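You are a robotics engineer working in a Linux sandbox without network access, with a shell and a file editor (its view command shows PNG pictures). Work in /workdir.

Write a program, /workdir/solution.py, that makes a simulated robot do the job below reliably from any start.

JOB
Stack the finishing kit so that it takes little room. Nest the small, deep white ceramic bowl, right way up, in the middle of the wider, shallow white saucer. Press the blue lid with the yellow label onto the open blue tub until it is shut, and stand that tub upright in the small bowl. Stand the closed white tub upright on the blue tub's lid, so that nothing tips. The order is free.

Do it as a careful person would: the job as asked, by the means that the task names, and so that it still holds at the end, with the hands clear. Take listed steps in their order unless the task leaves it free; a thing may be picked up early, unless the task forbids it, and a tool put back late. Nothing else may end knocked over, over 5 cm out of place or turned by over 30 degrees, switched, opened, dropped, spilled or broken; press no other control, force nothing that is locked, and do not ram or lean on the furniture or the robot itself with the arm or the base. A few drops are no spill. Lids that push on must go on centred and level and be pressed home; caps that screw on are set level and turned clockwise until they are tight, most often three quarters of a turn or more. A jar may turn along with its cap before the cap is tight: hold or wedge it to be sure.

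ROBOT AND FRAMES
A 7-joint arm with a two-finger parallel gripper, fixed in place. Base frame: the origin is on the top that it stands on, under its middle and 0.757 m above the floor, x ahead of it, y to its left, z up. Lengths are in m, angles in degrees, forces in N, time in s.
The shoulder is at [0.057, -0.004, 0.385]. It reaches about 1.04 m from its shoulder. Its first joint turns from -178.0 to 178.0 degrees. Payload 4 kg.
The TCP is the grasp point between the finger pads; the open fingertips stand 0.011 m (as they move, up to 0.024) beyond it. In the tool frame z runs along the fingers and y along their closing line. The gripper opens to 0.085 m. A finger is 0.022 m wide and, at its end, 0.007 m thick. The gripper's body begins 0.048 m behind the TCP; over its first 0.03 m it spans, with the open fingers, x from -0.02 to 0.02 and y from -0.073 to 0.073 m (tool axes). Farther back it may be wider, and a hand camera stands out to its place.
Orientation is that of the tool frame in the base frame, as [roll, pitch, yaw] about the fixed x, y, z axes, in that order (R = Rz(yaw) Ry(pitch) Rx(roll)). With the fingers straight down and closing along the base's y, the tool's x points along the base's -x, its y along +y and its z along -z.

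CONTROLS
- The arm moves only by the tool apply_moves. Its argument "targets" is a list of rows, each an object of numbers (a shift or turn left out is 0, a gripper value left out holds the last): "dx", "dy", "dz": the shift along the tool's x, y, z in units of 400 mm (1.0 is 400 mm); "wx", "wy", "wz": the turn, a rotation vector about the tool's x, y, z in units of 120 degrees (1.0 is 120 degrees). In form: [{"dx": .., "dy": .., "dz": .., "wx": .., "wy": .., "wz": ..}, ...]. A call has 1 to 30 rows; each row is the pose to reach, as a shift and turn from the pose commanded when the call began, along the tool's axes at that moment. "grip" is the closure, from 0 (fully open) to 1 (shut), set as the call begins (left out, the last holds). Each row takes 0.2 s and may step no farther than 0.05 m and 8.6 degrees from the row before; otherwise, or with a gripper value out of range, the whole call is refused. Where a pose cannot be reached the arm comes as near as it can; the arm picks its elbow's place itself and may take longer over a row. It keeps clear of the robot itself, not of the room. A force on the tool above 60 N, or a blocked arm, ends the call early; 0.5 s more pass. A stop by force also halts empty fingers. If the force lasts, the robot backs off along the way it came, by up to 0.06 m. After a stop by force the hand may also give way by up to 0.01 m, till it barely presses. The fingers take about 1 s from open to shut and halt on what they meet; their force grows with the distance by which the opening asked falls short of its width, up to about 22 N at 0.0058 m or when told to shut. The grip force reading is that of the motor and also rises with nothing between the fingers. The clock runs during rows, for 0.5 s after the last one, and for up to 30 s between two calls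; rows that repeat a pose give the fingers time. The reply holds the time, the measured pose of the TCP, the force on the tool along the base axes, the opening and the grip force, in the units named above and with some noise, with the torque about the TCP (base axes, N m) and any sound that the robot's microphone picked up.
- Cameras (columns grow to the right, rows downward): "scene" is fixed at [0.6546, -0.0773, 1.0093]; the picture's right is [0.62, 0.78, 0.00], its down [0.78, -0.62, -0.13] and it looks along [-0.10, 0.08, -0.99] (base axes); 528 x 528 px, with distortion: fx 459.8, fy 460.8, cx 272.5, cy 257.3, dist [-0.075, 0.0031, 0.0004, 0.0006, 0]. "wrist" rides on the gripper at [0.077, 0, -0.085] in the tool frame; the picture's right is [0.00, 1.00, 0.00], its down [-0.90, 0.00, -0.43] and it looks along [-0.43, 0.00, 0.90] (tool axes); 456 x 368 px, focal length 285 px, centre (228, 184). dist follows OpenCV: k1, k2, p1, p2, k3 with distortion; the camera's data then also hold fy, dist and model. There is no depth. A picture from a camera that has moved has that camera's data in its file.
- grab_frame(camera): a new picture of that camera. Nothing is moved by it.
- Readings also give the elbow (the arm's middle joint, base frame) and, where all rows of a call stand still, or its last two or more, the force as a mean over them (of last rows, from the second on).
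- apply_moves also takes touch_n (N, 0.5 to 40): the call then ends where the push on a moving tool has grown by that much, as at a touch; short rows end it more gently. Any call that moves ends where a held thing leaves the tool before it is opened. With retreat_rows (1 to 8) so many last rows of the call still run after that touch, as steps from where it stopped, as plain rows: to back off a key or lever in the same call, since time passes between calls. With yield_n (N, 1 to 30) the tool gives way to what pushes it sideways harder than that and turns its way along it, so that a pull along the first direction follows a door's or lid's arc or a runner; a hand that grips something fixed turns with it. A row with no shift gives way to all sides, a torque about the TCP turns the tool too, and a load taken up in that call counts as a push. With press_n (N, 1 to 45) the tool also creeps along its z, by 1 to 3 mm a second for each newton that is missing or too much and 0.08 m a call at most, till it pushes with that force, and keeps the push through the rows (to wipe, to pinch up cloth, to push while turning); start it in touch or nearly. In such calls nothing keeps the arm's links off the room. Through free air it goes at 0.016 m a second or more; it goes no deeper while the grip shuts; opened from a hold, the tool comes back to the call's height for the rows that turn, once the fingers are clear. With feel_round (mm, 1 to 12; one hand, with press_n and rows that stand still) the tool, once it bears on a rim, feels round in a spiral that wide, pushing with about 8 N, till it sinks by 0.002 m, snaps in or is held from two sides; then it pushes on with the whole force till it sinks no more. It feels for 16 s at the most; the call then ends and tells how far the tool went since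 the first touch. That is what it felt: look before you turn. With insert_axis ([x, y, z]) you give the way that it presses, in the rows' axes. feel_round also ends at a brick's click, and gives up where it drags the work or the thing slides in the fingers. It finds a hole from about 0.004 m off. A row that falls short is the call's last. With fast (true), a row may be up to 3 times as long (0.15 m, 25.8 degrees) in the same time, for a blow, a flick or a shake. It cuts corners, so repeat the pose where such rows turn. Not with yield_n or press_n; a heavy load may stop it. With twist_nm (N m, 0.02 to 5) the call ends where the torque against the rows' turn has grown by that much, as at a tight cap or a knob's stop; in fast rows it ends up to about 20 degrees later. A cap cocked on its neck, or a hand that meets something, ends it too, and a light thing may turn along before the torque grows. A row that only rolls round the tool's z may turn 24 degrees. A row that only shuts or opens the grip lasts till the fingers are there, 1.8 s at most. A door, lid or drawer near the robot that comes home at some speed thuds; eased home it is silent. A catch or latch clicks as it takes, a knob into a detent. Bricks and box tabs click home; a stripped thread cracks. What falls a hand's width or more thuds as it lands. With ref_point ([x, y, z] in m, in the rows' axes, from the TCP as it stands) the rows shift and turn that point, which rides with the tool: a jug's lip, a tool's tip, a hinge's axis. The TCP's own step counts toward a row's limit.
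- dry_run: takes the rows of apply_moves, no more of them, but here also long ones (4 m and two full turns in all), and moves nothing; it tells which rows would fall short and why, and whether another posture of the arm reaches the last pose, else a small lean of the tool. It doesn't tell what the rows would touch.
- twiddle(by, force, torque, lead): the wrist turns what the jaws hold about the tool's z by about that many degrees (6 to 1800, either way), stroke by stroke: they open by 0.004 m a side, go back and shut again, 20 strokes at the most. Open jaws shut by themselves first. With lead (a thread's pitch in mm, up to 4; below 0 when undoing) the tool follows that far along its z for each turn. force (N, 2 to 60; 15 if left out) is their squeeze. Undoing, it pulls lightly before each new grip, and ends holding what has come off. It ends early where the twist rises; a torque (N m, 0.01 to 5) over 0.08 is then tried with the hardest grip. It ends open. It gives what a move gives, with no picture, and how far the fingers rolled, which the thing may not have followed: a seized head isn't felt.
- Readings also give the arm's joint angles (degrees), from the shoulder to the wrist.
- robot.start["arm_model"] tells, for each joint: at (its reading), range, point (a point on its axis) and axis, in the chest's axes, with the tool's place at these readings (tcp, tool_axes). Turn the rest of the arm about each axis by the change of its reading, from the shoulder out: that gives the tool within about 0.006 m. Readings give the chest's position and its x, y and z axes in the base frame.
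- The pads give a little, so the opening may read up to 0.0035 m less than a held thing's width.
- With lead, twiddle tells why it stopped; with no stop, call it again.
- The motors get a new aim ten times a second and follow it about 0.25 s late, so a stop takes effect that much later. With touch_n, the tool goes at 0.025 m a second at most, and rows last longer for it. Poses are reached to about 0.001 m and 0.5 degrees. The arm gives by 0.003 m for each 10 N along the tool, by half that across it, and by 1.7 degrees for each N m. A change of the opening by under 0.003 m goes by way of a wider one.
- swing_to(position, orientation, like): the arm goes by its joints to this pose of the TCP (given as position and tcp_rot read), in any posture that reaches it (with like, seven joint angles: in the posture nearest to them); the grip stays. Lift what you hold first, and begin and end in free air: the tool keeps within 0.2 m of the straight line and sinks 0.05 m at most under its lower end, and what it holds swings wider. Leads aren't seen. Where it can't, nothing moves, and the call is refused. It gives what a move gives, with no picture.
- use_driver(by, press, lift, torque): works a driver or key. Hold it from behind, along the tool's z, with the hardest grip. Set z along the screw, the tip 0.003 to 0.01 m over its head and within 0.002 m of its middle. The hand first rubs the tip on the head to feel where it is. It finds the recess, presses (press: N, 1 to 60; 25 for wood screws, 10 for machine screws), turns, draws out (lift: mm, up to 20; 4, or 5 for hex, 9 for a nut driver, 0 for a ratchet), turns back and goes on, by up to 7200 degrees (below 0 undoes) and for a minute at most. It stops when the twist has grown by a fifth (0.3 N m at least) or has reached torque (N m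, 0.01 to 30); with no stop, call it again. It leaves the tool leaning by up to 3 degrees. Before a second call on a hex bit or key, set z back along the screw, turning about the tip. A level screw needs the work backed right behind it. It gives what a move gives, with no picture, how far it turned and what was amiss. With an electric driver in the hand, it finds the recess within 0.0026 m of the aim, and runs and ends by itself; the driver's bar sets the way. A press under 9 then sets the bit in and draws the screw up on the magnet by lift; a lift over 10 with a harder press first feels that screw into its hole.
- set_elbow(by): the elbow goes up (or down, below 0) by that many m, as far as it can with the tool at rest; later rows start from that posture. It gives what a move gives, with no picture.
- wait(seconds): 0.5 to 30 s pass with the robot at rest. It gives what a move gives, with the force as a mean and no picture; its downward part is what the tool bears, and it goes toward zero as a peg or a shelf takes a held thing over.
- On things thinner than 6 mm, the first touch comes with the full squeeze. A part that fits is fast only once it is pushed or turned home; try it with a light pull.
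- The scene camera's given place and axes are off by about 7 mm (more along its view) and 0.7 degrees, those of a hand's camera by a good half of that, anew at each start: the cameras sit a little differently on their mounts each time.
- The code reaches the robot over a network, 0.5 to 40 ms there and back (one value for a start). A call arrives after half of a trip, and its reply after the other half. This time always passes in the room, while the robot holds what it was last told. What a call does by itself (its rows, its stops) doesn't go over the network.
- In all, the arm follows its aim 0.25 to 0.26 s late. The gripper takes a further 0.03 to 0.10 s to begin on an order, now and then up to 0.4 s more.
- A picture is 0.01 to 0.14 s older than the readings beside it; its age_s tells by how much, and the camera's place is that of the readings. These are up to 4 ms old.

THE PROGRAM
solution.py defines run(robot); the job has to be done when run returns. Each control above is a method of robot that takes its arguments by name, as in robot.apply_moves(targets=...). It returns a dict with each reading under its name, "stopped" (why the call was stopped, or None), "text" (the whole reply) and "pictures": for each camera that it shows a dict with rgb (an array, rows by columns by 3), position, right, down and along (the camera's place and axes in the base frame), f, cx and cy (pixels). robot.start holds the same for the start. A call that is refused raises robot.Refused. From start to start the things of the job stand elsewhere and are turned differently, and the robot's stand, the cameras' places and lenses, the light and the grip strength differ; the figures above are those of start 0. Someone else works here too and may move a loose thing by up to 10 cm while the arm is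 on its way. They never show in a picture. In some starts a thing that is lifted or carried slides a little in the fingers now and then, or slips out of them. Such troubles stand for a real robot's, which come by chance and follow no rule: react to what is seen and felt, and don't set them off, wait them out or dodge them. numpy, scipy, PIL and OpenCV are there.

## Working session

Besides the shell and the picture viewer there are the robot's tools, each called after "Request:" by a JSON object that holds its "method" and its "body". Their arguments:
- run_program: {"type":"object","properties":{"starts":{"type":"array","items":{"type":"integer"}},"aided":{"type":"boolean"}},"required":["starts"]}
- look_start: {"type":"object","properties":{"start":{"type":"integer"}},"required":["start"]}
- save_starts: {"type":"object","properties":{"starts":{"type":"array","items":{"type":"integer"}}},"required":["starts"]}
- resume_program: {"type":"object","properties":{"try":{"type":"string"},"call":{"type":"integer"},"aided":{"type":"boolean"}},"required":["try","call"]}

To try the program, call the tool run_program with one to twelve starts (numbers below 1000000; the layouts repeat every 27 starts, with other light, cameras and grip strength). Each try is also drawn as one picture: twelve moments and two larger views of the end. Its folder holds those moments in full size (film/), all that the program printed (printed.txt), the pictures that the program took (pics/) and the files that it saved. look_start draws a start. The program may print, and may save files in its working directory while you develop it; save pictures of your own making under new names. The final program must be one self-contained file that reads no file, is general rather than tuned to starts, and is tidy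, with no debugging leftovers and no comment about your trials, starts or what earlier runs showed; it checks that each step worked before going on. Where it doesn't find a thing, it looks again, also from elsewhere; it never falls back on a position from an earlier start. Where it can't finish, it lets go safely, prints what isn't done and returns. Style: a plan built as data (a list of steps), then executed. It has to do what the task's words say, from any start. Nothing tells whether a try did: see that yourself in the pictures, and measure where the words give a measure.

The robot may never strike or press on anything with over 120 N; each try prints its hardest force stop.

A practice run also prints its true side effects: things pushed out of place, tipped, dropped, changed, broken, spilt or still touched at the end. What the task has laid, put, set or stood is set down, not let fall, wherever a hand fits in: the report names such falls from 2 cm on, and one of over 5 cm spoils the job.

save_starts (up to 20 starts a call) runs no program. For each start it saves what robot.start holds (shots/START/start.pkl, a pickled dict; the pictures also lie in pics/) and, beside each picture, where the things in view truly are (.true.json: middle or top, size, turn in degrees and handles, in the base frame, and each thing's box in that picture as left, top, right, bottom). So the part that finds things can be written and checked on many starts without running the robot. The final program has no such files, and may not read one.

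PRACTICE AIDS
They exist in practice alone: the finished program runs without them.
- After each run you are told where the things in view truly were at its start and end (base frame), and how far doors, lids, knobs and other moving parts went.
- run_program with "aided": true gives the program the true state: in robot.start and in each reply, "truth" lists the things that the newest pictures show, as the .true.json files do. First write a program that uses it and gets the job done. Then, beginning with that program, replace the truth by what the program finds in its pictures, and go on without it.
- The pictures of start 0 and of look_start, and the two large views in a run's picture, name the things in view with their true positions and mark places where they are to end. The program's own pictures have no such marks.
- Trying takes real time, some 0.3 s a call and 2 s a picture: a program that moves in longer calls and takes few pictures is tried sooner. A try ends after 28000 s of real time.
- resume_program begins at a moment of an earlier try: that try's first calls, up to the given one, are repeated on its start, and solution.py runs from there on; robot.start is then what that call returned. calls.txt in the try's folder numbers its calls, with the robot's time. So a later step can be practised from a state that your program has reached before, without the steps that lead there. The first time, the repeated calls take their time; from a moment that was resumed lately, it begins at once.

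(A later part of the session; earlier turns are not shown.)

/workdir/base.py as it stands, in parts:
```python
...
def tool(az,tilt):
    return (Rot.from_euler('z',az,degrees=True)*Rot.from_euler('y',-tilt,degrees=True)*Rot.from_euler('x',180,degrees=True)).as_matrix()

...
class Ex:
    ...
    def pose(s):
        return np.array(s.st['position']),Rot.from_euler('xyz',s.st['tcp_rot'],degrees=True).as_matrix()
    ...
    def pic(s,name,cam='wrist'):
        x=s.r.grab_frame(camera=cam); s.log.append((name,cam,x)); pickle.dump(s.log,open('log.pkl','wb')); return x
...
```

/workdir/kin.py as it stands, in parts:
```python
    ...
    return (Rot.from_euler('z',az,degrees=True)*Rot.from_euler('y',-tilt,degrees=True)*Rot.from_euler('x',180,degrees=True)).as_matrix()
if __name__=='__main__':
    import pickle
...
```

Request:
{"method": "run_program", "body": {"starts": [0], "aided": true}}

```text
start 0: the program ran to its end; ended at 59 s after 51 calls; force stops 0; side effects: none; picture: runs/003_start0/film.png
truly, at the start (base frame, m): dip dish middle [0.84, -0.078, 0.015], turned -100.0 degrees; trinket dish middle [0.636, -0.077, 0.012], turned -90.0 degrees; flux tub middle [0.761, 0.231, 0.011], turned 107.0 degrees; wax tub middle [0.48, 0.0, 0.014], turned 0.0 degrees; flux tub lid middle [0.77, 0.17, 0.005], turned 0.0 degrees; wax tub lid middle [0.48, 0.0, 0.026], turned 0.0 degrees
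truly, at the end (base frame, m): dip dish middle [0.84, -0.078, 0.015], turned -100.0 degrees; trinket dish middle [0.716, -0.037, 0.012], turned -88.0 degrees; flux tub middle [0.761, 0.231, 0.011], turned 107.0 degrees; flux tub lid middle [0.77, 0.17, 0.005], turned 0.0 degrees; guitar pick middle [0.621, 0.188, 0.004], turned 40.0 degrees; rosewood offcut middle [0.79, 0.32, 0.004], turned -4.0 degrees; brown flux dauber middle [0.935, 0.165, 0.035], turned 0.0 degrees; wiring jig middle [0.94, 0.25, 0.018], turned 8.0 degrees; guitar jack plug middle [0.605, 0.474, 0.01], turned 0.0 degrees; microfibre cloth middle [0.807, 0.478, 0.003]; wax tub lid middle [0.48, 0.0, 0.026], turned 0.0 degrees; grey oil dauber middle [0.95, 0.46, 0.035], turned 0.0 degrees; soldering iron middle [1.035, 0.418, 0.034], turned 0.0 degrees; bass tailpiece stud middle [0.348, 0.398, 0.079], turned to -0.0 degrees (shut -720.0, open 720.0); soldering iron rest middle [1.035, 0.397, 0.02], turned 0.0 degrees; tailpiece middle [0.352, 0.44, 0.076], slid to 0.0 (shut -0.003, open 0.003)
truly, parts that move: bass tailpiece stud turns from -720 (shut) to 720 (open) degrees: -0 at the start, -0 to -0 on the way, -0 at the end; tailpiece slides from -3 (shut) to 3 (open) mm: 0 at the start, 0 to 0 on the way, 0 at the end
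ce: [-0.6, 0.3, -0.5]
ft_torque: [0.02, -0.01, -0.02]
grip_width: 0.0852
finger_force: 0.0
joint angles: [-61.2, 32.4, -70.5, 110.8, -9.1, -36.2, 38.0]
elbow: [0.1603, -0.1992, 0.7428]
joints allow a turn about the tool's z of: [340.0, -190.0]
chest position: [-0.0002, 0.0001, 0.3846]
chest axes: [[1.0, 0.0, 0.0], [0.0, 1.0, 0.0], [0.0, 0.0, 1.0]]
go t17.2 err [-0.1  0.1  0.5] [-0.2 -0.   0.3] F [-0.2, 0.1, 0.0] w 0.0485 0.1 None  []
go t19.6 err [-0.2  0.1 -0.9] [ 0.1  0.3 -0.3] F [0.2, -0.2, 0.0] w 0.0066 1.4 None  []
go t22.4 err [0.3 0.4 0. ] [ 0.1 -0.1  0.1] F [-0.1, 0.1, -0.2] w 0.0505 0.0 None  []
ik [-13.  27.  -8. 114.  -1.  10.   8.] 9.21269528660921e-06
swing t27.5 err [0.  0.1 0.5] [0.2 0.  0.2] F [-0.5, 1.3, -0.1] w 0.085 0.0 None  []
go t29.2 err [ 1.8  1.9 -0.7] [-0.1 -0.2 -0.2] F [0.5, 0.4, -0.2] w 0.085 0.1 None  []
go t30.3 err [15.   1.6 67.8] [-0.2 14.1 -0.3] F [-0.4, -0.2, -0.3] w 0.085 0.1 None  []
go t31.1 err [30.1  1.6 67.8] [-0.2 37.1 -0.3] F [0.1, 0.4, 0.1] w 0.085 0.0 None  []
go t31.9 err [ 30.1   1.6 -12.1] [-0.2 12.1 -0.3] F [0.3, -0.4, -0.5] w 0.085 0.0 None  []
go t33.6 err [ 0.7 -3.2  0.5] [ 0.1 -0.  -0. ] F [0.1, 0.4, 0.2] w 0.085 0.0 None  []
go t35.1 err [0.3 2.2 0.3] [ 0.3 -0.2 -0. ] F [-0.6, 0.5, -2.0] w 0.085 0.1 None  []
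go t36.8 err [-0.6 -0.   0.6] [-0.1  0.1 -0.1] F [-0.3, -0.3, 0.1] w 0.085 0.1 None  []
go t38.7 err [0.3 0.8 0.8] [-0.3 -0.2 -0. ] F [0.8, 0.5, 0.3] w 0.085 0.1 None  []
go t40.5 err [ 0.4  2.5 -1.9] [-0.1  0.2  0.5] F [0.1, 0.0, 0.1] w 0.085 0.1 None  []
go t42.1 err [ 0.1 -1.   0.5] [-0.  -0.3 -0.2] F [-0.7, 0.6, -0.2] w 0.085 0.1 None  []
go t43.7 err [-0.3 -0.9  1.4] [ 0.4  0.1 -0.3] F [0.0, -0.6, -1.1] w 0.085 0.0 None  []
go t45.4 err [-0.1  1.3 -1.3] [-0.2 -0.1  0.3] F [-0.1, -0.4, 0.0] w 0.085 0.1 None  []
go t47.1 err [ 0.3 -2.9  0.3] [-0.   0.2 -0.3] F [0.2, 0.1, -0.9] w 0.085 0.0 None  []
go t48.8 err [0.4 1.6 1.2] [ 0.  -0.1 -0.1] F [0.3, -1.0, 0.3] w 0.085 0.0 None  []
go t50.5 err [-0.4  0.7 -0.8] [-0.1  0.2  0.2] F [-0.1, -0.2, -0.2] w 0.085 0.0 None  []
go t52.5 err [0.5 0.2 0.1] [ 0.2 -0.2  0.1] F [0.0, -1.3, -0.2] w 0.085 0.0 None  []
go t53.9 err [-0.7 -1.7 -0.9] [-0.2  0.   0.1] F [0.5, 0.5, -0.5] w 0.085 0.0 None  []
go t55.6 err [-1.2  1.6  2.6] [ 0.2 -0.  -0. ] F [-0.5, -0.4, -1.0] w 0.085 0.0 None  []
go t57.2 err [ 1.7 -0.5 -0.9] [-0.   0.1 -0.2] F [-0.5, -0.2, -0.5] w 0.085 0.0 None  []
go t59.0 err [-0.7  0.3 -0.1] [ 0.1 -0.4  0.1] F [0.0, 0.7, -0.3] w 0.085 0.0 None  []
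```

```bash
cd /workdir; ls runs/003_start0 runs/003_start0/pics | head -20; head -12 runs/003_start0/printed.txt | cut -c1-250; python3 -c "
import pickle
from PIL import Image
L=pickle.load(open('runs/003_start0/log.pkl','rb'))
print([(n,c) for n,c,x in L]); print(L[0][2].keys())
im=Image.new('RGB',(528*3,528))
for i,(n,c,x) in enumerate([l for l in L if l[1]=='scene'][:3]): im.paste(Image.fromarray(x['pictures'][c]['rgb']),(528*i,0))
im.save('v/a.png')
W=[l for l in L if l[1]=='wrist']
W=[W[i] for i in (2,5,6,7,8,9,10,11,12,13,14,15,16,0,1)]
im=Image.new('RGB',(456*4,368*4))
for i,(n,c,x) in enumerate(W): im.paste(Image.fromarray(x['pictures'][c]['rgb']),(456*(i%4),368*(i//4)))
im.save('v/b.png')"
```

```text
runs/003_start0:
calls.txt
film
film.png
log.pkl
pics
printed.txt
solution.py

runs/003_start0/pics:
000_scene.json
000_scene.png
000_wrist.json
000_wrist.png
004_scene.json
004_scene.png
006_scene.json
006_scene.png
009_scene.json
009_scene.png
[{'name': 'dip dish', 'centre': [0.84, -0.078, 0.015], 'size': [0.085, 0.083, 0.03], 'yaw': -100.0, 'tilt': 0, 'foot_top_z': [0.0, 0.03]}, {'name': 'trinket dish', 'centre': [0.636, -0.077, 0.012], 'size': [0.11, 0.11, 0.024], 'yaw': -90.0, 'tilt': 0
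ik [-13.  17.  -7. 105.  -3.  28.   9.] 9.850931577758995e-07
swing t8.0 err [-0.1  0.2  0.1] [ 0.2 -0.2 -0.2] F [-0.2, -0.4, 0.1] w 0.0852 0.1 None  []
clock: 8.0
position: [0.5999, -0.0498, 0.3501]
tcp_rot: [-179.8, -30.2, -0.3]
wrist_force: [-0.2, -0.4, 0.1]
ft_torque: [0.0, 0.02, -0.03]
grip_width: 0.0852
finger_force: 0.1
joint angles: [-14.3, 17.4, -8.6, 105.4, -2.0, 27.4, 8.1]
elbow: [0.1784, -0.0363, 0.789]
[('hand_side', 'scene'), ('hand_top', 'scene'), ('hand_top48', 'scene'), ('w48', 'wrist'), ('hand_top0', 'scene'), ('w0', 'wrist'), ('wax tub 25', 'wrist'), ('wax tub 42', 'wrist'), ('wax tub 65', 'wrist'), ('trinket dish 25', 'wrist'), ('trinket dish 42', 'wrist'), ('trinket dish 70', 'wrist'), ('dip dish 25', 'wrist'), ('dip dish 42', 'wrist'), ('dip dish 70', 'wrist'), ('flux tub lid 25', 'wrist'), ('flux tub lid 42', 'wrist'), ('flux tub lid 70', 'wrist'), ('flux tub 25', 'wrist'), ('flux tub 42', 'wrist'), ('flux tub 70', 'wrist')]
dict_keys(['stopped', 'text', 'taken', 'truth', 'pictures'])
```

View /workdir/v/a.png

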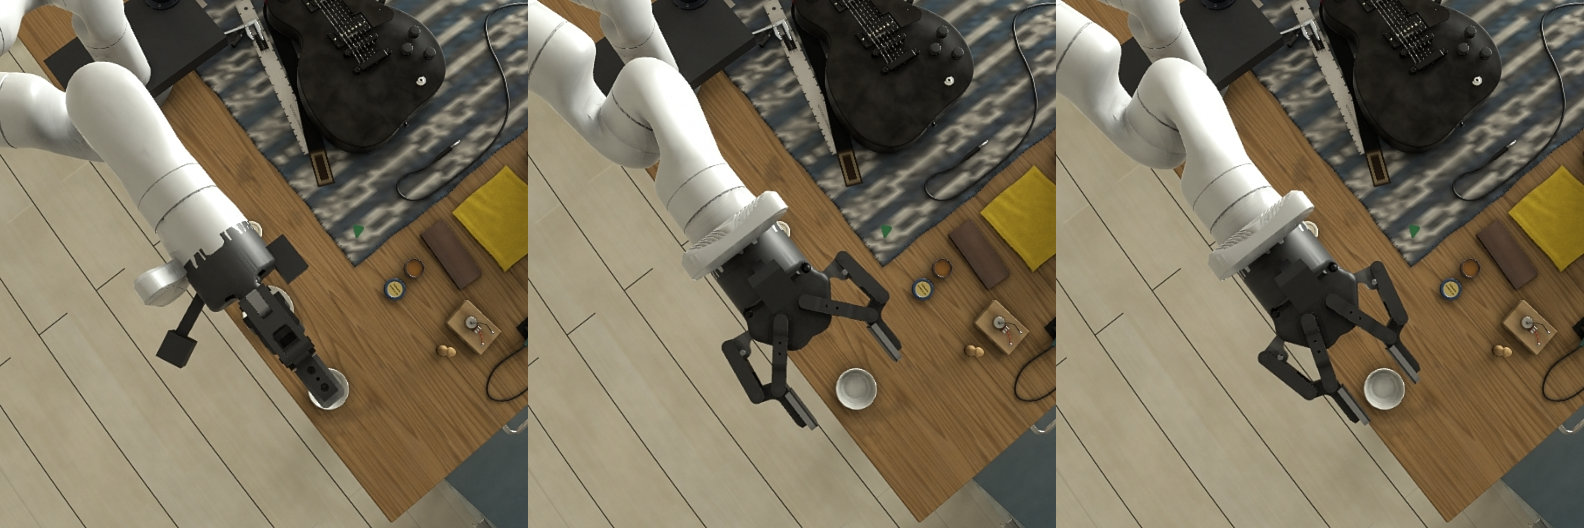

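View /workdir/v/b.png

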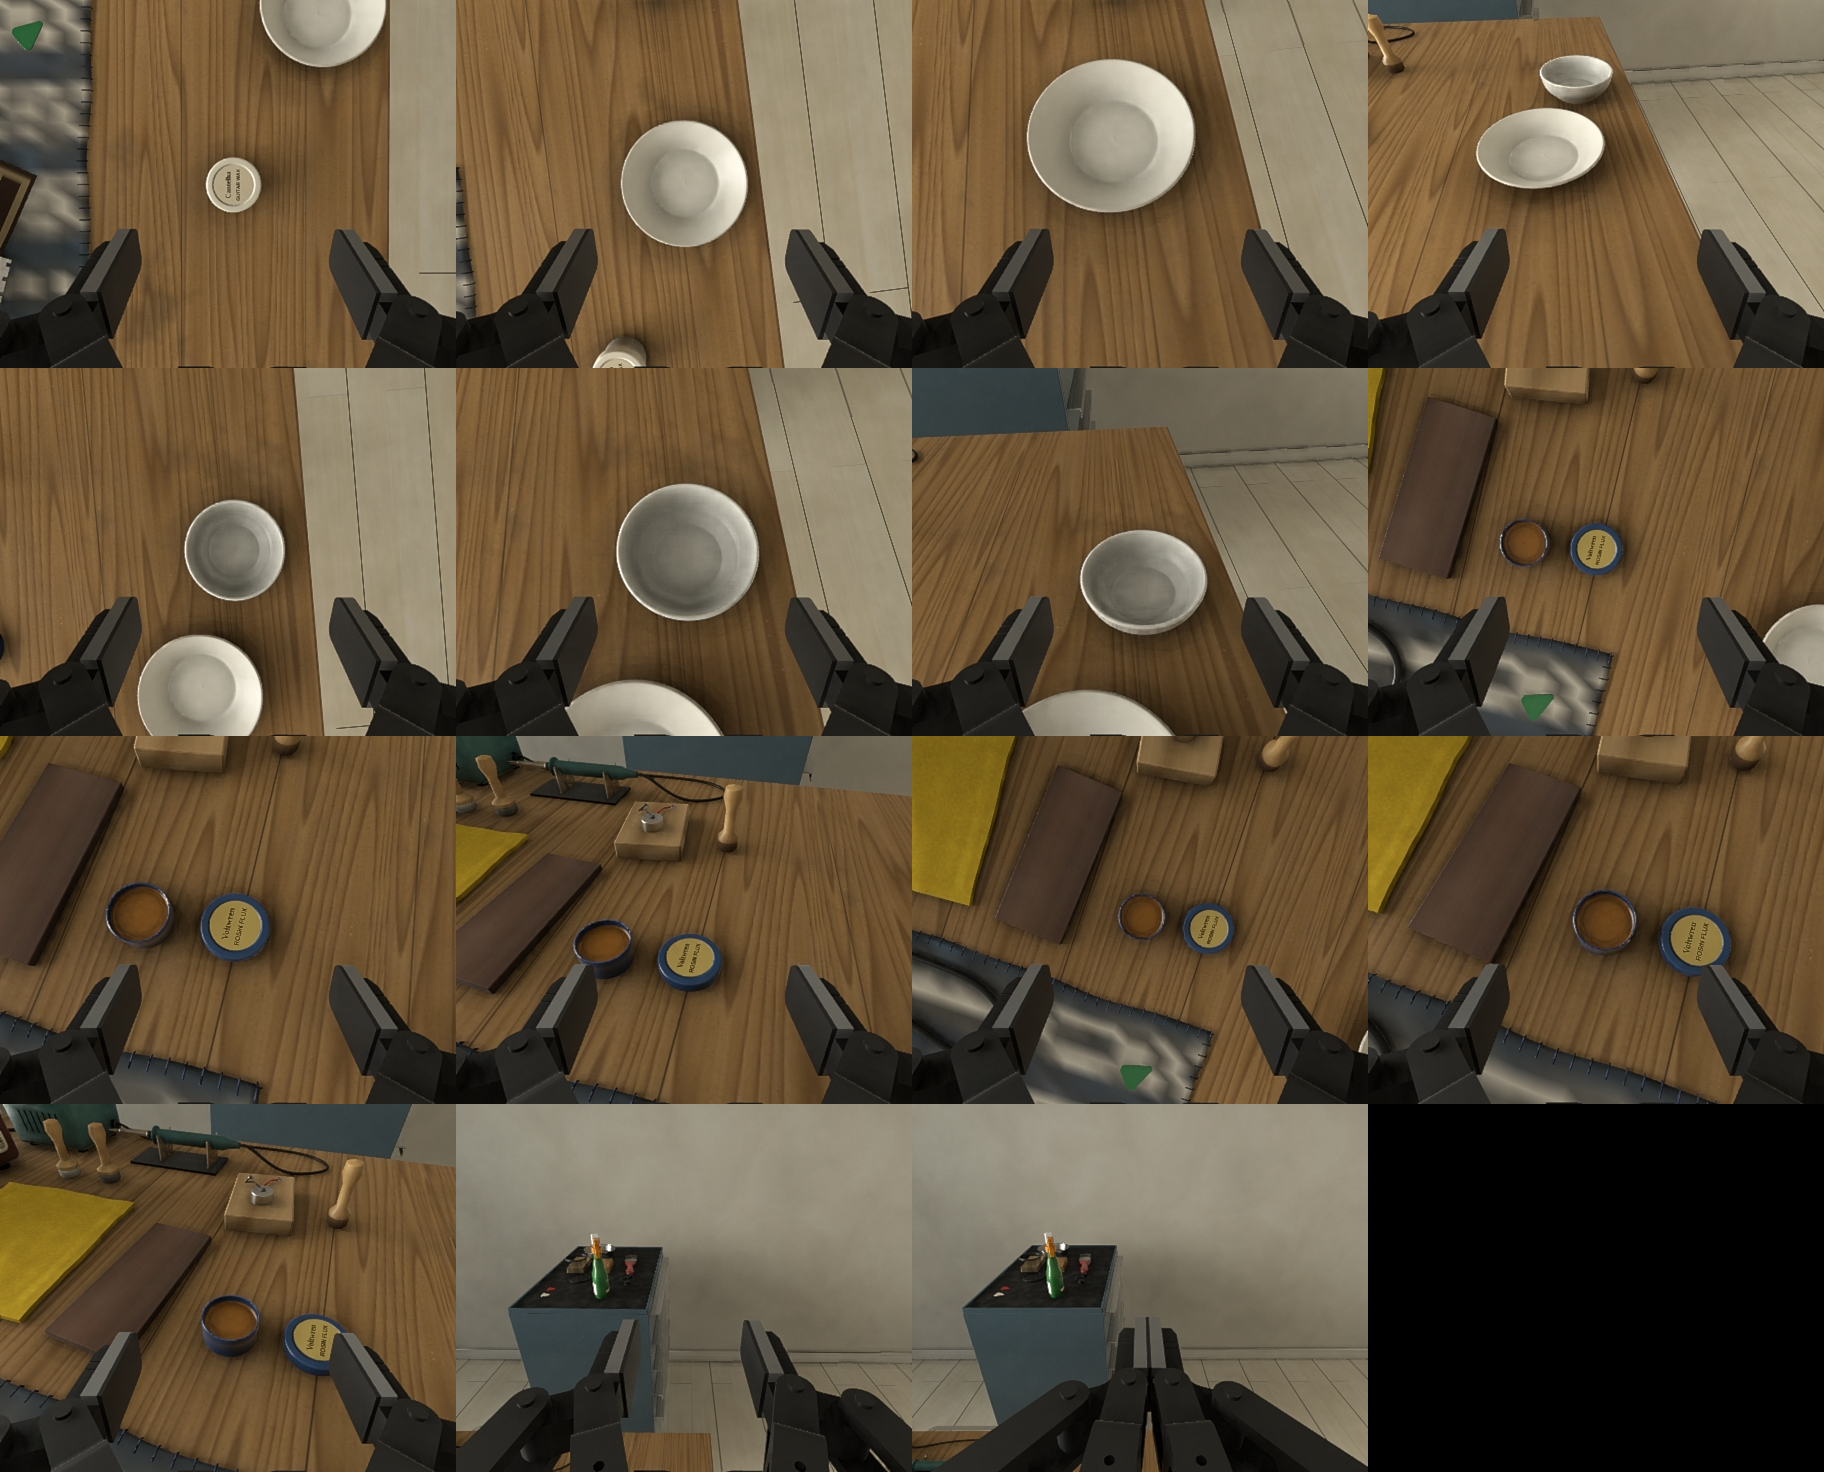

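```bash
cd /workdir; cat > vis0.py <<'E'
import numpy as np, cv2
def project(c,P):
    d=np.asarray(P,float)-c['position']; z=d@c['along']; x=d@c['right']/z; y=d@c['down']/z
    if 'dist' in c:
        k1,k2,p1,p2,k3=c['dist']; r=x*x+y*y; g=1+r*(k1+r*(k2+r*k3))
        x,y=x*g+2*p1*x*y+p2*(r+2*x*x), y*g+p1*(r+2*y*y)+2*p2*x*y
    return np.stack([c['f']*x+c['cx'],c.get('fy',c['f'])*y+c['cy']],-1)
def rect(c,o,u,v,us,vs):
    U,V=np.meshgrid(us,vs); P=np.array(o)+U[...,None]*np.array(u)+V[...,None]*np.array(v)
    m=project(c,P).astype(np.float32)
    return cv2.remap(c['rgb'],m[...,0],m[...,1],cv2.INTER_CUBIC)
E
python3 -c "
import pickle,numpy as np,cv2
from vis0 import *
from PIL import Image
L=pickle.load(open('runs/003_start0/log.pkl','rb'))
print(L[0][2]['text'],L[0][2]['taken'])
S=[l for l in L if l[1]=='scene']
us=np.arange(-.2,.04,.00033);vs=np.arange(-.11,.11,.00033)
o=[]
for n,c,x in [S[0],S[1],S[2],S[3]]:
    im=rect(x['pictures'][c],[.72,-.08,.6],[1,0,0],[0,-1,0],us,vs)
    im=(255*(im/255.)**.7).astype(np.uint8)
    for u in np.arange(-.2,.04,.02): cv2.line(im,(int((u+.2)/.00033),0),(int((u+.2)/.00033),999),(255,0,0) if abs(u)<.001 else (0,200,255),1)
    for u in np.arange(-.1,.11,.02): cv2.line(im,(0,int((u+.11)/.00033)),(999,int((u+.11)/.00033)),(255,0,0) if abs(u)<.001 else (0,200,255),1)
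    o.append(im)
Image.fromarray(np.vstack([np.hstack(o[:2]),np.hstack(o[2:])])).save('v/a.png')
d={n:x for n,c,x in L}
a=d['trinket dish 70']['pictures']['wrist']['rgb'][40:200,180:340]
b=d['flux tub 70']['pictures']['wrist']['rgb'][170:290,180:360]
c=d['flux tub 42']['pictures']['wrist']['rgb'][140:260,180:360]
Image.fromarray(np.hstack([cv2.resize(a,(720,720),interpolation=cv2.INTER_CUBIC),np.vstack([cv2.resize(b,(540,360),interpolation=cv2.INTER_CUBIC),cv2.resize(c,(540,360),interpolation=cv2.INTER_CUBIC)])])).save('v/b.png')
"
```

```text
taken 
```

View /workdir/v/a.png

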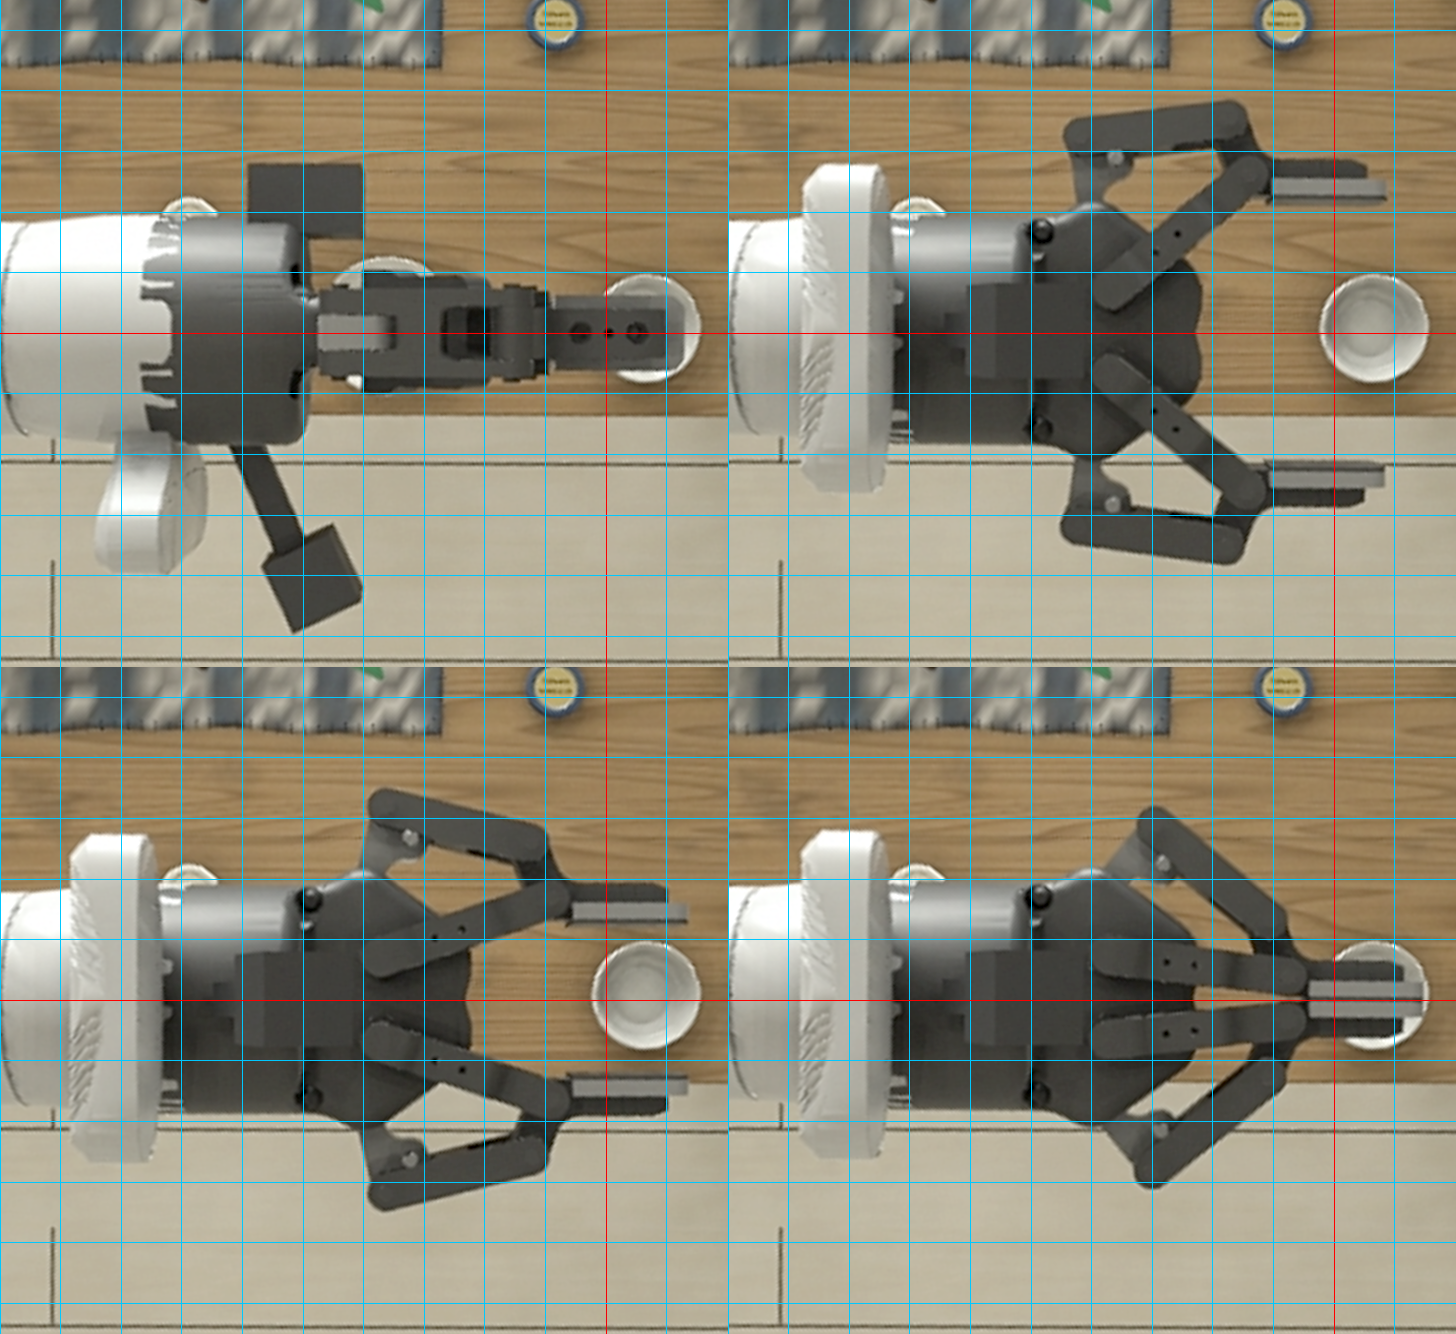

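View /workdir/v/b.png

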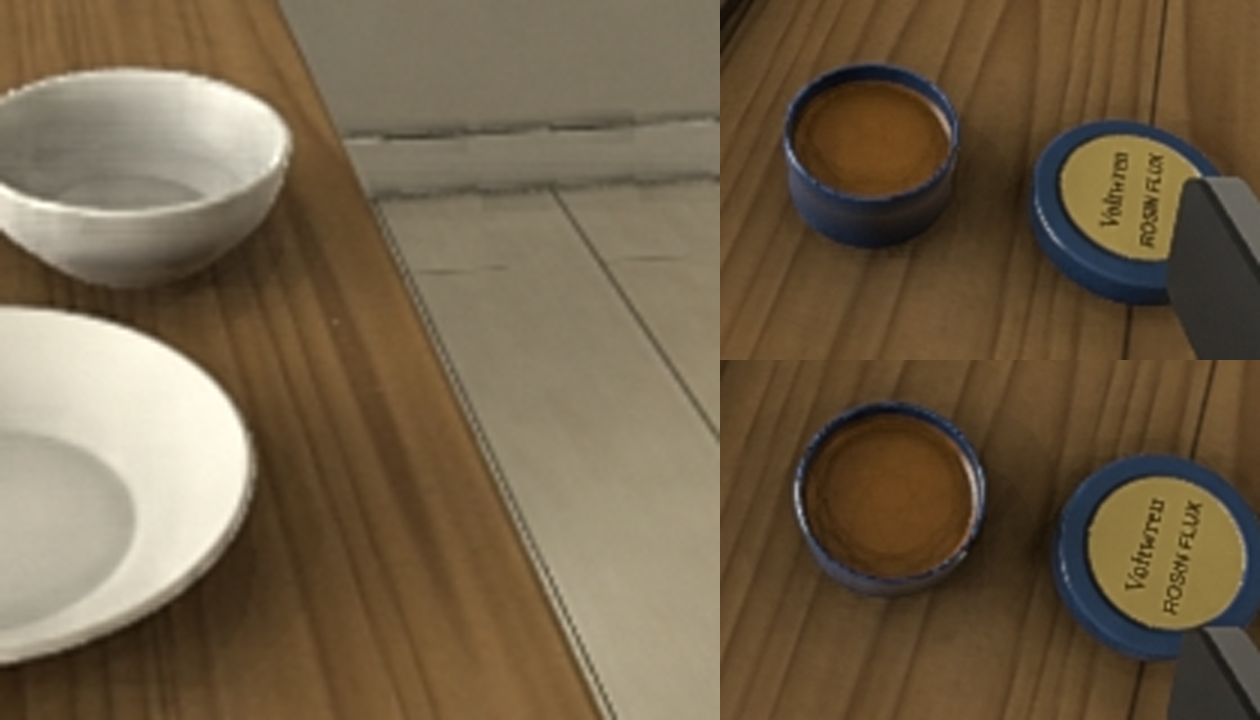

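```bash
cd /workdir; python3 -c "
import pickle
L=pickle.load(open('runs/003_start0/log.pkl','rb'))
for n,c,x in L:
    print(n,[t['centre'] for t in x['truth'] if t['name']=='trinket dish'],end='; ')
"; cat > exlib2.py <<'E'

def tip(w): return .024-.05683+np.sqrt(.05715**2-(w/2-.006)**2)
class Ex2(Ex):
    def __init__(s,robot):
        super().__init__(robot); s.cmd=s.pose()
    def rep(s,w,p,R):
        pp,RR=s.pose()
        extra=[l for l in s.st['text'].split('\n') if l.split(':')[0] not in ('clock','position','tcp_rot','wrist_force','ft_torque','grip_width','finger_force','joint angles','elbow','chest position','chest axes') and 'joints allow' not in l]
        print(w,'t%.1f'%s.st['clock'],'z%.1f'%(pp[2]*1e3),'err',((pp-p)*1000).round(1),(Rot.from_matrix(RR@R.T).as_rotvec(degrees=True)).round(1),'F',s.st['wrist_force'],'w',s.st['grip_width'],s.st['finger_force'],s.st['stopped'] or '',extra or '')
    def go(s,p,R,step=.03,ang=6,hold=2,tag='go',**k):
        p=np.array(p,float);p0,R0=s.cmd; d=R0.T@(p-p0); w=Rot.from_matrix(R0.T@R).as_rotvec(degrees=True)
        n=int(max(1,np.ceil(np.linalg.norm(d)/step),np.ceil(np.linalg.norm(w)/ang)))
        if n+hold>30:
            s.go((p0+p)/2,R0@Rot.from_rotvec(w/2,degrees=True).as_matrix(),step,ang,0,**k); return s.go(p,R,step,ang,hold,tag,**k)
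        rows=[dict(zip(('dx','dy','dz','wx','wy','wz'),map(float,np.r_[d/.4,w/120]*min(1,(i+1)/n)))) for i in range(n+hold)]
        s.st=s.r.apply_moves(targets=rows,**k); s.rep(tag,p,R); s.cmd=(p,R)
        if s.st['stopped'] or 'press_n' in k or np.linalg.norm(s.pose()[0]-p)>.005: s.cmd=s.pose()
        return s.st
    def swing(s,p,R):
        super().swing(p,R); s.cmd=(np.array(p,float),R)
    def grip(s,w,n=6):
        return s.go(*s.cmd,hold=n,tag='grip',grip=float(np.clip(1-w/.0852,0,1)))
    def truth(s,name,cam='wrist',show=()):
        x=s.pic(name,cam); T={t['name']:t for t in x['truth']}
        for k in show:
            if k in T: print('   ',name,k,T[k]['centre'],'tilt',T[k].get('tilt'),T[k].get('foot_top_z'))
        return {k:np.array(v['centre']) for k,v in T.items()}
UP=np.array([0,0,1.])
def cyl_pose(c,zlow,R,w,s=.005):
    "TCP so that the pad's lowest corner is at zlow and the cylinder's axis is s outward of it"
    x,z=R[:,0],R[:,2]; out=np.cross(R[:,1],-UP); out/=np.linalg.norm(out)
    corner=z*tip(w)-x*.011
    p=np.array([c[0],c[1],zlow])-out*s-corner
    return p
E
cat base.py exlib2.py > base2.py
cat > e2.py <<'E'
def run(robot):
    e=Ex2(robot)
    T={t['name']:np.array(t['centre']) for t in robot.start['truth']}
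    lid=T['flux tub lid']; R=tool(60,0)
    R=tool(45,12)
    e.swing(np.array([.65,.1,.2]),R)
    p=cyl_pose(lid,.0015,R,.048,.008)
    e.go(p+UP*.08,R,grip=.33); T=e.truth('hover',show=['flux tub lid','flux tub'])
    p=cyl_pose(T['flux tub lid'],.0015,R,.048,.008)
    e.go(p+UP*.02,R); e.go(p,R,step=.005,touch_n=5)
    e.truth('open',show=['flux tub lid'])
    e.grip(0); e.truth('shut',show=['flux tub lid'])
    e.go(p+UP*.05,R,step=.01); T=e.truth('lift',show=['flux tub lid','flux tub'])
    off=e.pose()[0]-T['flux tub lid']
    q=T['flux tub']+off; q[2]=p[2]+.0155
    e.go(q+UP*.035,R); e.truth('above',show=['flux tub lid','flux tub'])
    e.go(q+UP*.010,R,step=.01)
    for i in range(16):
        e.go(q+UP*(.009-.001*i),R,hold=3)
        if i%3==0: e.truth('p%d'%i,show=['flux tub lid'])
        if abs(e.st['wrist_force'][2])>30: break
    e.truth('pressed',show=['flux tub lid','flux tub'])
    e.go(q+UP*.04,R,step=.01);e.truth('lifted',show=['flux tub lid','flux tub'])
    e.go(q-UP*.01,R,step=.005,touch_n=3)
    e.grip(.058); e.go(q+UP*.08,R); e.truth('end',show=['flux tub lid','flux tub'])
E
cat base2.py e2.py > solution.py
```

```text
hand_side [[0.636, -0.077, 0.012]]; hand_top [[0.636, -0.077, 0.012]]; hand_top48 [[0.636, -0.077, 0.012]]; w48 []; hand_top0 []; w0 []; wax tub 25 [[0.636, -0.077, 0.012]]; wax tub 42 [[0.636, -0.077, 0.012]]; wax tub 65 [[0.636, -0.077, 0.012]]; trinket dish 25 [[0.636, -0.077, 0.012]]; trinket dish 42 [[0.684, -0.053, 0.012]]; trinket dish 70 [[0.716, -0.037, 0.012]]; dip dish 25 [[0.716, -0.037, 0.012]]; dip dish 42 [[0.716, -0.037, 0.012]]; dip dish 70 [[0.716, -0.037, 0.012]]; flux tub lid 25 [[0.716, -0.037, 0.012]]; flux tub lid 42 []; flux tub lid 70 []; flux tub 25 [[0.716, -0.037, 0.012]]; flux tub 42 []; flux tub 70 [];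 
```

Request:
{"method": "run_program", "body": {"starts": [0], "aided": true}}

```text
start 0: the program ran to its end; ended at 52 s after 42 calls; force stops 0; side effects: none; picture: runs/004_start0/film.png
truly, at the start (base frame, m): dip dish middle [0.84, -0.078, 0.015], turned -100.0 degrees; trinket dish middle [0.636, -0.077, 0.012], turned -90.0 degrees; flux tub middle [0.761, 0.231, 0.011], turned 107.0 degrees; wax tub middle [0.48, 0.0, 0.014], turned 0.0 degrees; flux tub lid middle [0.77, 0.17, 0.005], turned 0.0 degrees; wax tub lid middle [0.48, 0.0, 0.026], turned 0.0 degrees
truly, at the end (base frame, m): dip dish middle [0.84, -0.078, 0.015], turned -100.0 degrees; trinket dish middle [0.636, -0.077, 0.012], turned -90.0 degrees; flux tub lid middle [0.76, 0.232, 0.02], turned 0.0 degrees; rosewood offcut middle [0.79, 0.32, 0.004], turned -4.0 degrees; guitar pick middle [0.621, 0.188, 0.004], turned 40.0 degrees; brown flux dauber middle [0.935, 0.165, 0.035], turned 0.0 degrees; wiring jig middle [0.94, 0.25, 0.018], turned 8.0 degrees; microfibre cloth middle [0.807, 0.478, 0.003]; guitar jack plug middle [0.605, 0.474, 0.01], turned 0.0 degrees; grey oil dauber middle [0.95, 0.46, 0.035], turned 0.0 degrees; soldering iron middle [1.035, 0.418, 0.034], turned 0.0 degrees; soldering iron rest middle [1.035, 0.397, 0.02], turned 0.0 degrees; soldering iron cord middle [1.092, 0.326, 0.006]; wax tub lid middle [0.48, 0.0, 0.026], turned 0.0 degrees; bass tailpiece stud middle [0.348, 0.398, 0.079], turned to -0.0 degrees (shut -720.0, open 720.0)
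truly, parts that move: bass tailpiece stud turns from -720 (shut) to 720 (open) degrees: -0 at the start, -0 to -0 on the way, -0 at the end
.11]']
    p6 flux tub lid [0.761, 0.231, 0.023] tilt 0 [0.018, 0.027]
go t33.2 z42.5 err [0.1 0.2 0.3] [-0.   0.1  0. ] F [0.0, -0.5, -0.5] w 0.0484 21.6  ['mean force: [-0.03, -0.16, -0.31]']
go t34.5 z41.3 err [0.1 0.  0.1] [-0.   0.1  0. ] F [0.6, 0.2, 0.6] w 0.0484 22.2  ['mean force: [0.13, 0.1, 0.27]']
go t35.8 z41.1 err [0.3 0.1 0.9] [-0.   0.1  0. ] F [1.1, 0.6, 1.9] w 0.0484 21.8  ['mean force: [0.29, -0.27, 1.03]']
    p9 flux tub lid [0.761, 0.231, 0.021] tilt 0 [0.017, 0.026]
go t37.2 z41.0 err [0.5 0.1 1.8] [-0.   0.1  0. ] F [-0.6, -0.1, 3.7] w 0.0484 22.1  ['mean force: [-0.29, -0.17, 3.78]']
go t38.6 z41.0 err [0.5 0.3 2.8] [-0.1  0.1 -0.1] F [-1.0, -1.2, 4.6] w 0.0484 21.3  ['mean force: [-0.6, -0.86, 4.63]']
go t39.9 z41.1 err [1.1 0.7 3.9] [ 0.1 -0.1 -0. ] F [0.3, 0.6, 5.6] w 0.0484 21.6  ['mean force: [-0.81, -0.08, 5.53]']
    p12 flux tub lid [0.762, 0.232, 0.021] tilt 0 [0.016, 0.026]
go t41.3 z41.1 err [1.5 0.6 4.9] [ 0.1 -0.   0. ] F [-2.0, -1.4, 6.6] w 0.0484 21.8  ['mean force: [-1.48, -0.12, 6.91]']
go t42.6 z39.7 err [1.4 0.6 4.5] [ 0.2 -0.4 -0. ] F [-0.9, -1.4, 11.9] w 0.0484 21.7  ['mean force: [-1.55, -0.54, 11.96]', 'heard: snap']
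go t44.0 z39.7 err [1.6 0.7 5.5] [ 0.2 -0.4 -0. ] F [-0.8, -0.7, 14.0] w 0.0484 22.0  ['mean force: [-1.78, -0.4, 12.79]']
    p15 flux tub lid [0.763, 0.232, 0.02] tilt 0 [0.015, 0.025]
    pressed flux tub lid [0.763, 0.232, 0.02] tilt 0 [0.015, 0.025]
    pressed flux tub [0.763, 0.232, 0.01] tilt 0 [0.0, 0.021]
go t46.0 z69.9 err [ -2.2  -1.2 -10.3] [-0.4  0.4 -0. ] F [-0.2, 0.7, -0.8] w 0.0484 22.0  ['mean force: [-0.08, -0.18, -0.08]']
    lifted flux tub lid [0.758, 0.23, 0.05] tilt 1 [0.045, 0.055]
    lifted flux tub [0.758, 0.229, 0.04] tilt 1 [0.029, 0.051]
go t48.2 z40.0 err [-0.4  0.9  9.8] [-0.   0.1 -0.1] F [0.1, 0.1, 0.2] w 0.0484 21.8 stopped in row 8: the force on the tool changed by as much as was asked; the commanded pose now lies on the row's line, as far along as the tool got ["stopped in row 8: the force on the tool changed by as much as was asked; the commanded pose now lies on the row's line, as far along as the tool got"]
grip t50.3 z40.0 err [0. 0. 0.] [0. 0. 0.] F [-0.2, -0.9, 0.6] w 0.0584 0.0  ['mean force: [0.0, -0.03, -0.07]']
go t51.8 z120.2 err [-1.4 -2.8 -0. ] [ 0.1 -0.2 -0. ] F [0.3, 0.5, 0.0] w 0.0584 0.1  ['mean force: [-0.1, 0.06, 0.17]']
    end flux tub lid [0.76, 0.232, 0.02] tilt 0 [0.016, 0.025]
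    end flux tub [0.76, 0.232, 0.011] tilt 0 [0.0, 0.021]
```

```bash
cd /workdir; head -24 runs/004_start0/printed.txt | cut -c1-170; cat > show.py <<'E'
import pickle,sys,numpy as np,cv2
from PIL import Image
def sheet(ims,cols,out,scale=1):
    ims=[cv2.resize(i,None,fx=scale,fy=scale,interpolation=cv2.INTER_AREA if scale<1 else cv2.INTER_CUBIC) for i in ims]
    h=max(i.shape[0] for i in ims);w=max(i.shape[1] for i in ims)
    S=np.zeros((h*((len(ims)+cols-1)//cols),w*cols,3),np.uint8)
    for k,i in enumerate(ims): S[h*(k//cols):h*(k//cols)+i.shape[0],w*(k%cols):w*(k%cols)+i.shape[1]]=i
    Image.fromarray(S).save(out)
if __name__=='__main__':
    L=pickle.load(open(sys.argv[1]+'/log.pkl','rb')); names=sys.argv[2:]
    ims=[]
    for n,c,x in L:
        if not names or n in names:
            i=x['pictures'][c]['rgb'].copy(); cv2.putText(i,n,(5,15),0,.5,(255,0,0),1); ims.append(i)
    sheet(ims,3,'v/a.png')
E
python3 show.py runs/004_start0 hover open lift above pressed end
```

```text
ik [ -2.  45. -14.  81.   3.  45.  36.] 6.132881704917206e-07
swing t9.3 z200.1 err [-0.2 -0.2  0.1] [-0.1  0.3  0. ] F [-0.3, -0.5, 0.1] w 0.0852 0.1  
go t11.4 z103.6 err [-0.3 -0.2 -1.1] [-0.1  0.2  0. ] F [-0.3, 0.0, 0.5] w 0.0572 0.1  ['mean force: [0.28, 0.17, 0.1]']
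    hover flux tub lid [0.77, 0.17, 0.005] tilt 0 [0.0, 0.01]
    hover flux tub [0.761, 0.231, 0.011] tilt 0 [0.0, 0.021]
go t13.0 z46.3 err [-0.2  0.6  1.6] [-0.   0.1  0. ] F [0.8, -0.4, -0.1] w 0.0572 0.0  ['mean force: [0.17, 0.06, -0.36]']
go t14.8 z24.4 err [-0.  -0.1 -0.3] [-0.   0.1  0. ] F [0.9, -0.2, 0.0] w 0.0572 0.1  ['mean force: [0.38, 0.04, 0.12]']
    open flux tub lid [0.77, 0.17, 0.005] tilt 0 [0.0, 0.01]
grip t17.0 z24.6 err [ 0.1 -0.1 -0.1] [-0.   0.1  0. ] F [0.6, -0.7, 0.2] w 0.0484 21.8  ['mean force: [0.0, -0.05, -0.04]']
    shut flux tub lid [0.77, 0.17, 0.005] tilt 0 [0.0, 0.01]
go t19.2 z74.7 err [ 0.1 -0.1 -0. ] [-0.   0.1 -0.1] F [0.1, 0.2, 0.5] w 0.0484 22.0  ['mean force: [0.05, -0.04, 0.15]']
    lift flux tub lid [0.77, 0.17, 0.055] tilt 0 [0.05, 0.06]
    lift flux tub [0.761, 0.231, 0.011] tilt 0 [0.0, 0.021]
go t20.7 z74.8 err [-0.7  0.1 -0.4] [-0.   0.1  0. ] F [-0.1, -0.4, -0.2] w 0.0484 21.9  ['mean force: [-0.11, 0.19, -0.09]']
    above flux tub lid [0.76, 0.231, 0.055] tilt 0 [0.05, 0.06]
    above flux tub [0.761, 0.231, 0.011] tilt 0 [0.0, 0.021]
go t22.3 z50.6 err [0.  0.1 0.4] [-0.   0.1  0. ] F [-0.1, 0.4, 0.4] w 0.0484 21.6  ['mean force: [0.07, 0.07, -0.03]']
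go t23.7 z48.8 err [-0.1  0.1 -0.4] [-0.   0.1  0. ] F [0.0, 0.0, -0.2] w 0.0484 21.3  ['mean force: [0.0, -0.25, 0.34]']
    p0 flux tub lid [0.761, 0.231, 0.029] tilt 0 [0.024, 0.034]
go t25.1 z47.7 err [-0.1  0.2 -0.5] [-0.   0.1  0. ] F [-0.2, -0.1, 0.4] w 0.0484 22.1  ['mean force: [0.0, 0.12, -0.48]']
go t26.4 z46.8 err [-0.2  0.  -0.4] [-0.   0.1  0. ] F [0.1, -0.4, 0.2] w 0.0484 22.2  ['mean force: [-0.08, -0.13, -0.14]']
go t27.7 z45.9 err [-0.1  0.1 -0.3] [-0.   0.1  0. ] F [-0.1, -0.2, -0.2] w 0.0484 21.8  ['mean force: [-0.06, 0.04, 0.04]']
    p3 flux tub lid [0.761, 0.231, 0.026] tilt 0 [0.021, 0.031]
go t29.1 z45.9 err [-0.1  0.1  0.7] [-0.   0.1  0. ] F [-0.6, 0.2, -1.4] w 0.0484 21.4  ['mean force: [-0.19, 0.03, -0.04]']
```

View /workdir/v/a.png

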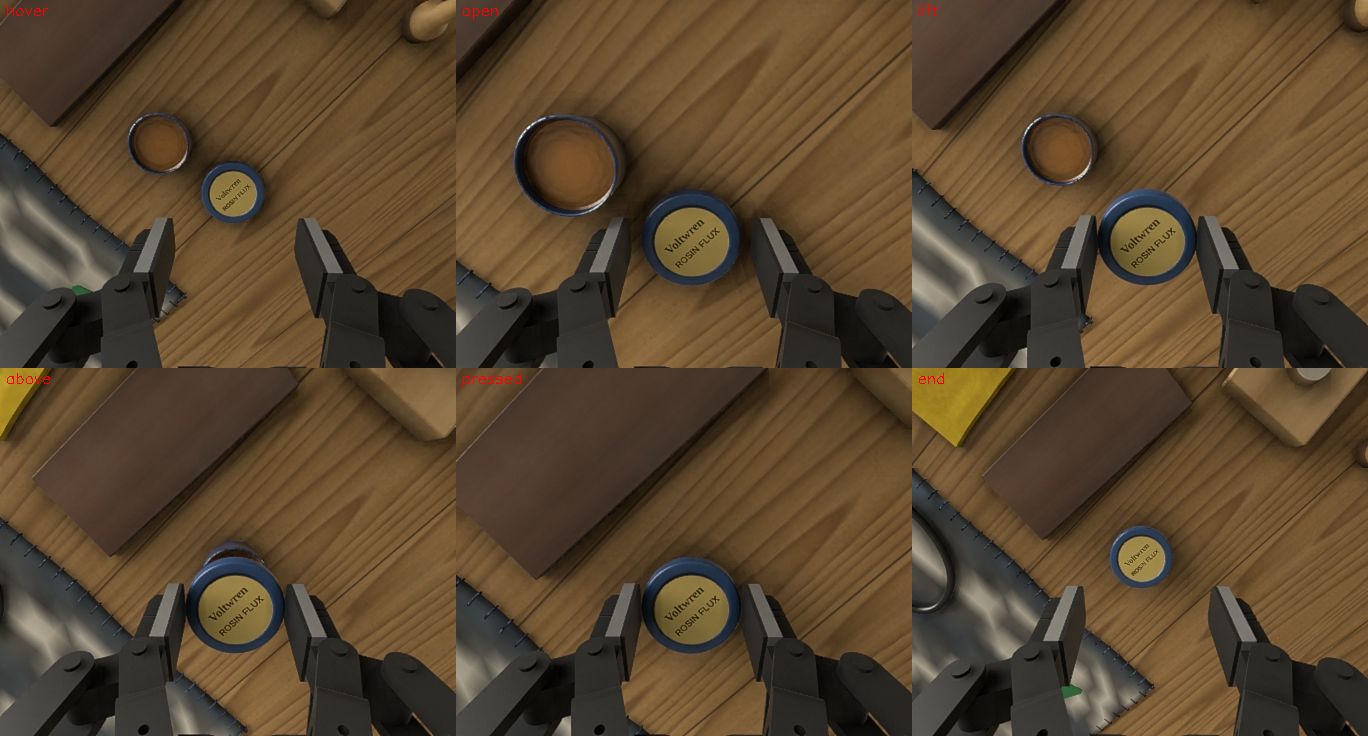

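```bash
cd /workdir; cat >> exlib2.py <<'E'
def rim_pose(c,ztop,phi,alpha,beta,depth,side,rad=.0405):
    n=np.array([np.cos(np.radians(phi)),np.sin(np.radians(phi)),0]); a,b=np.radians([alpha,beta])
    t=side*np.cross(n,UP); d=-np.cos(a)*UP-np.sin(a)*n
    z=np.cos(b)*d+np.sin(b)*t; x=np.cos(b)*t-np.sin(b)*d; R=np.c_[x,np.cross(z,x),z]
    U,V=np.meshgrid(np.linspace(-.011,.011,23),np.linspace(-.0135,.024,38)); P=U.reshape(-1,1)*x+V.reshape(-1,1)*z
    low=(P@d).max(); m=P@d>low-depth; along=((P[m]@t).mean())
    rim=np.array([c[0],c[1],ztop])+n*rad
    return rim+d*(depth-low)-t*along,R
E
cat base.py exlib2.py > base2.py
cat > e3.py <<'E'
def run(robot):
    e=Ex2(robot)
    T={t['name']:np.array(t['centre']) for t in robot.start['truth']}
    e.swing(np.array([.7,-.05,.2]),tool(0,30))
    for al,be,dep in ((10,25,.012),(20,25,.012),(30,25,.012),(20,25,.016),(30,25,.016),(20,52,.014),(28,52,.016)):
        c=T['dip dish']; print('=====',al,be,dep,c)
        p,R=rim_pose(c,.030,90,al,be,dep,1)
        e.go(p+UP*.07,R,grip=.74); T=e.truth('hover',show=['dip dish']); c=T['dip dish']
        p,R=rim_pose(c,.030,90,al,be,dep,1)
        e.go(p+UP*.025,R); e.go(p,R,step=.005,touch_n=4)
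        e.grip(0); e.truth('shut',show=['dip dish'])
        e.go(p+UP*.03,R,step=.01); T=e.truth('lift%d_%d'%(al,be),show=['dip dish'])
        e.go(p-UP*.01,R,step=.004,touch_n=2.5)
        e.truth('down',show=['dip dish'])
        e.grip(.02); e.go(p+UP*.07,R); T=e.truth('end',show=['dip dish'])
E
cat base2.py e3.py > solution.py
```

```text
(no output)
```

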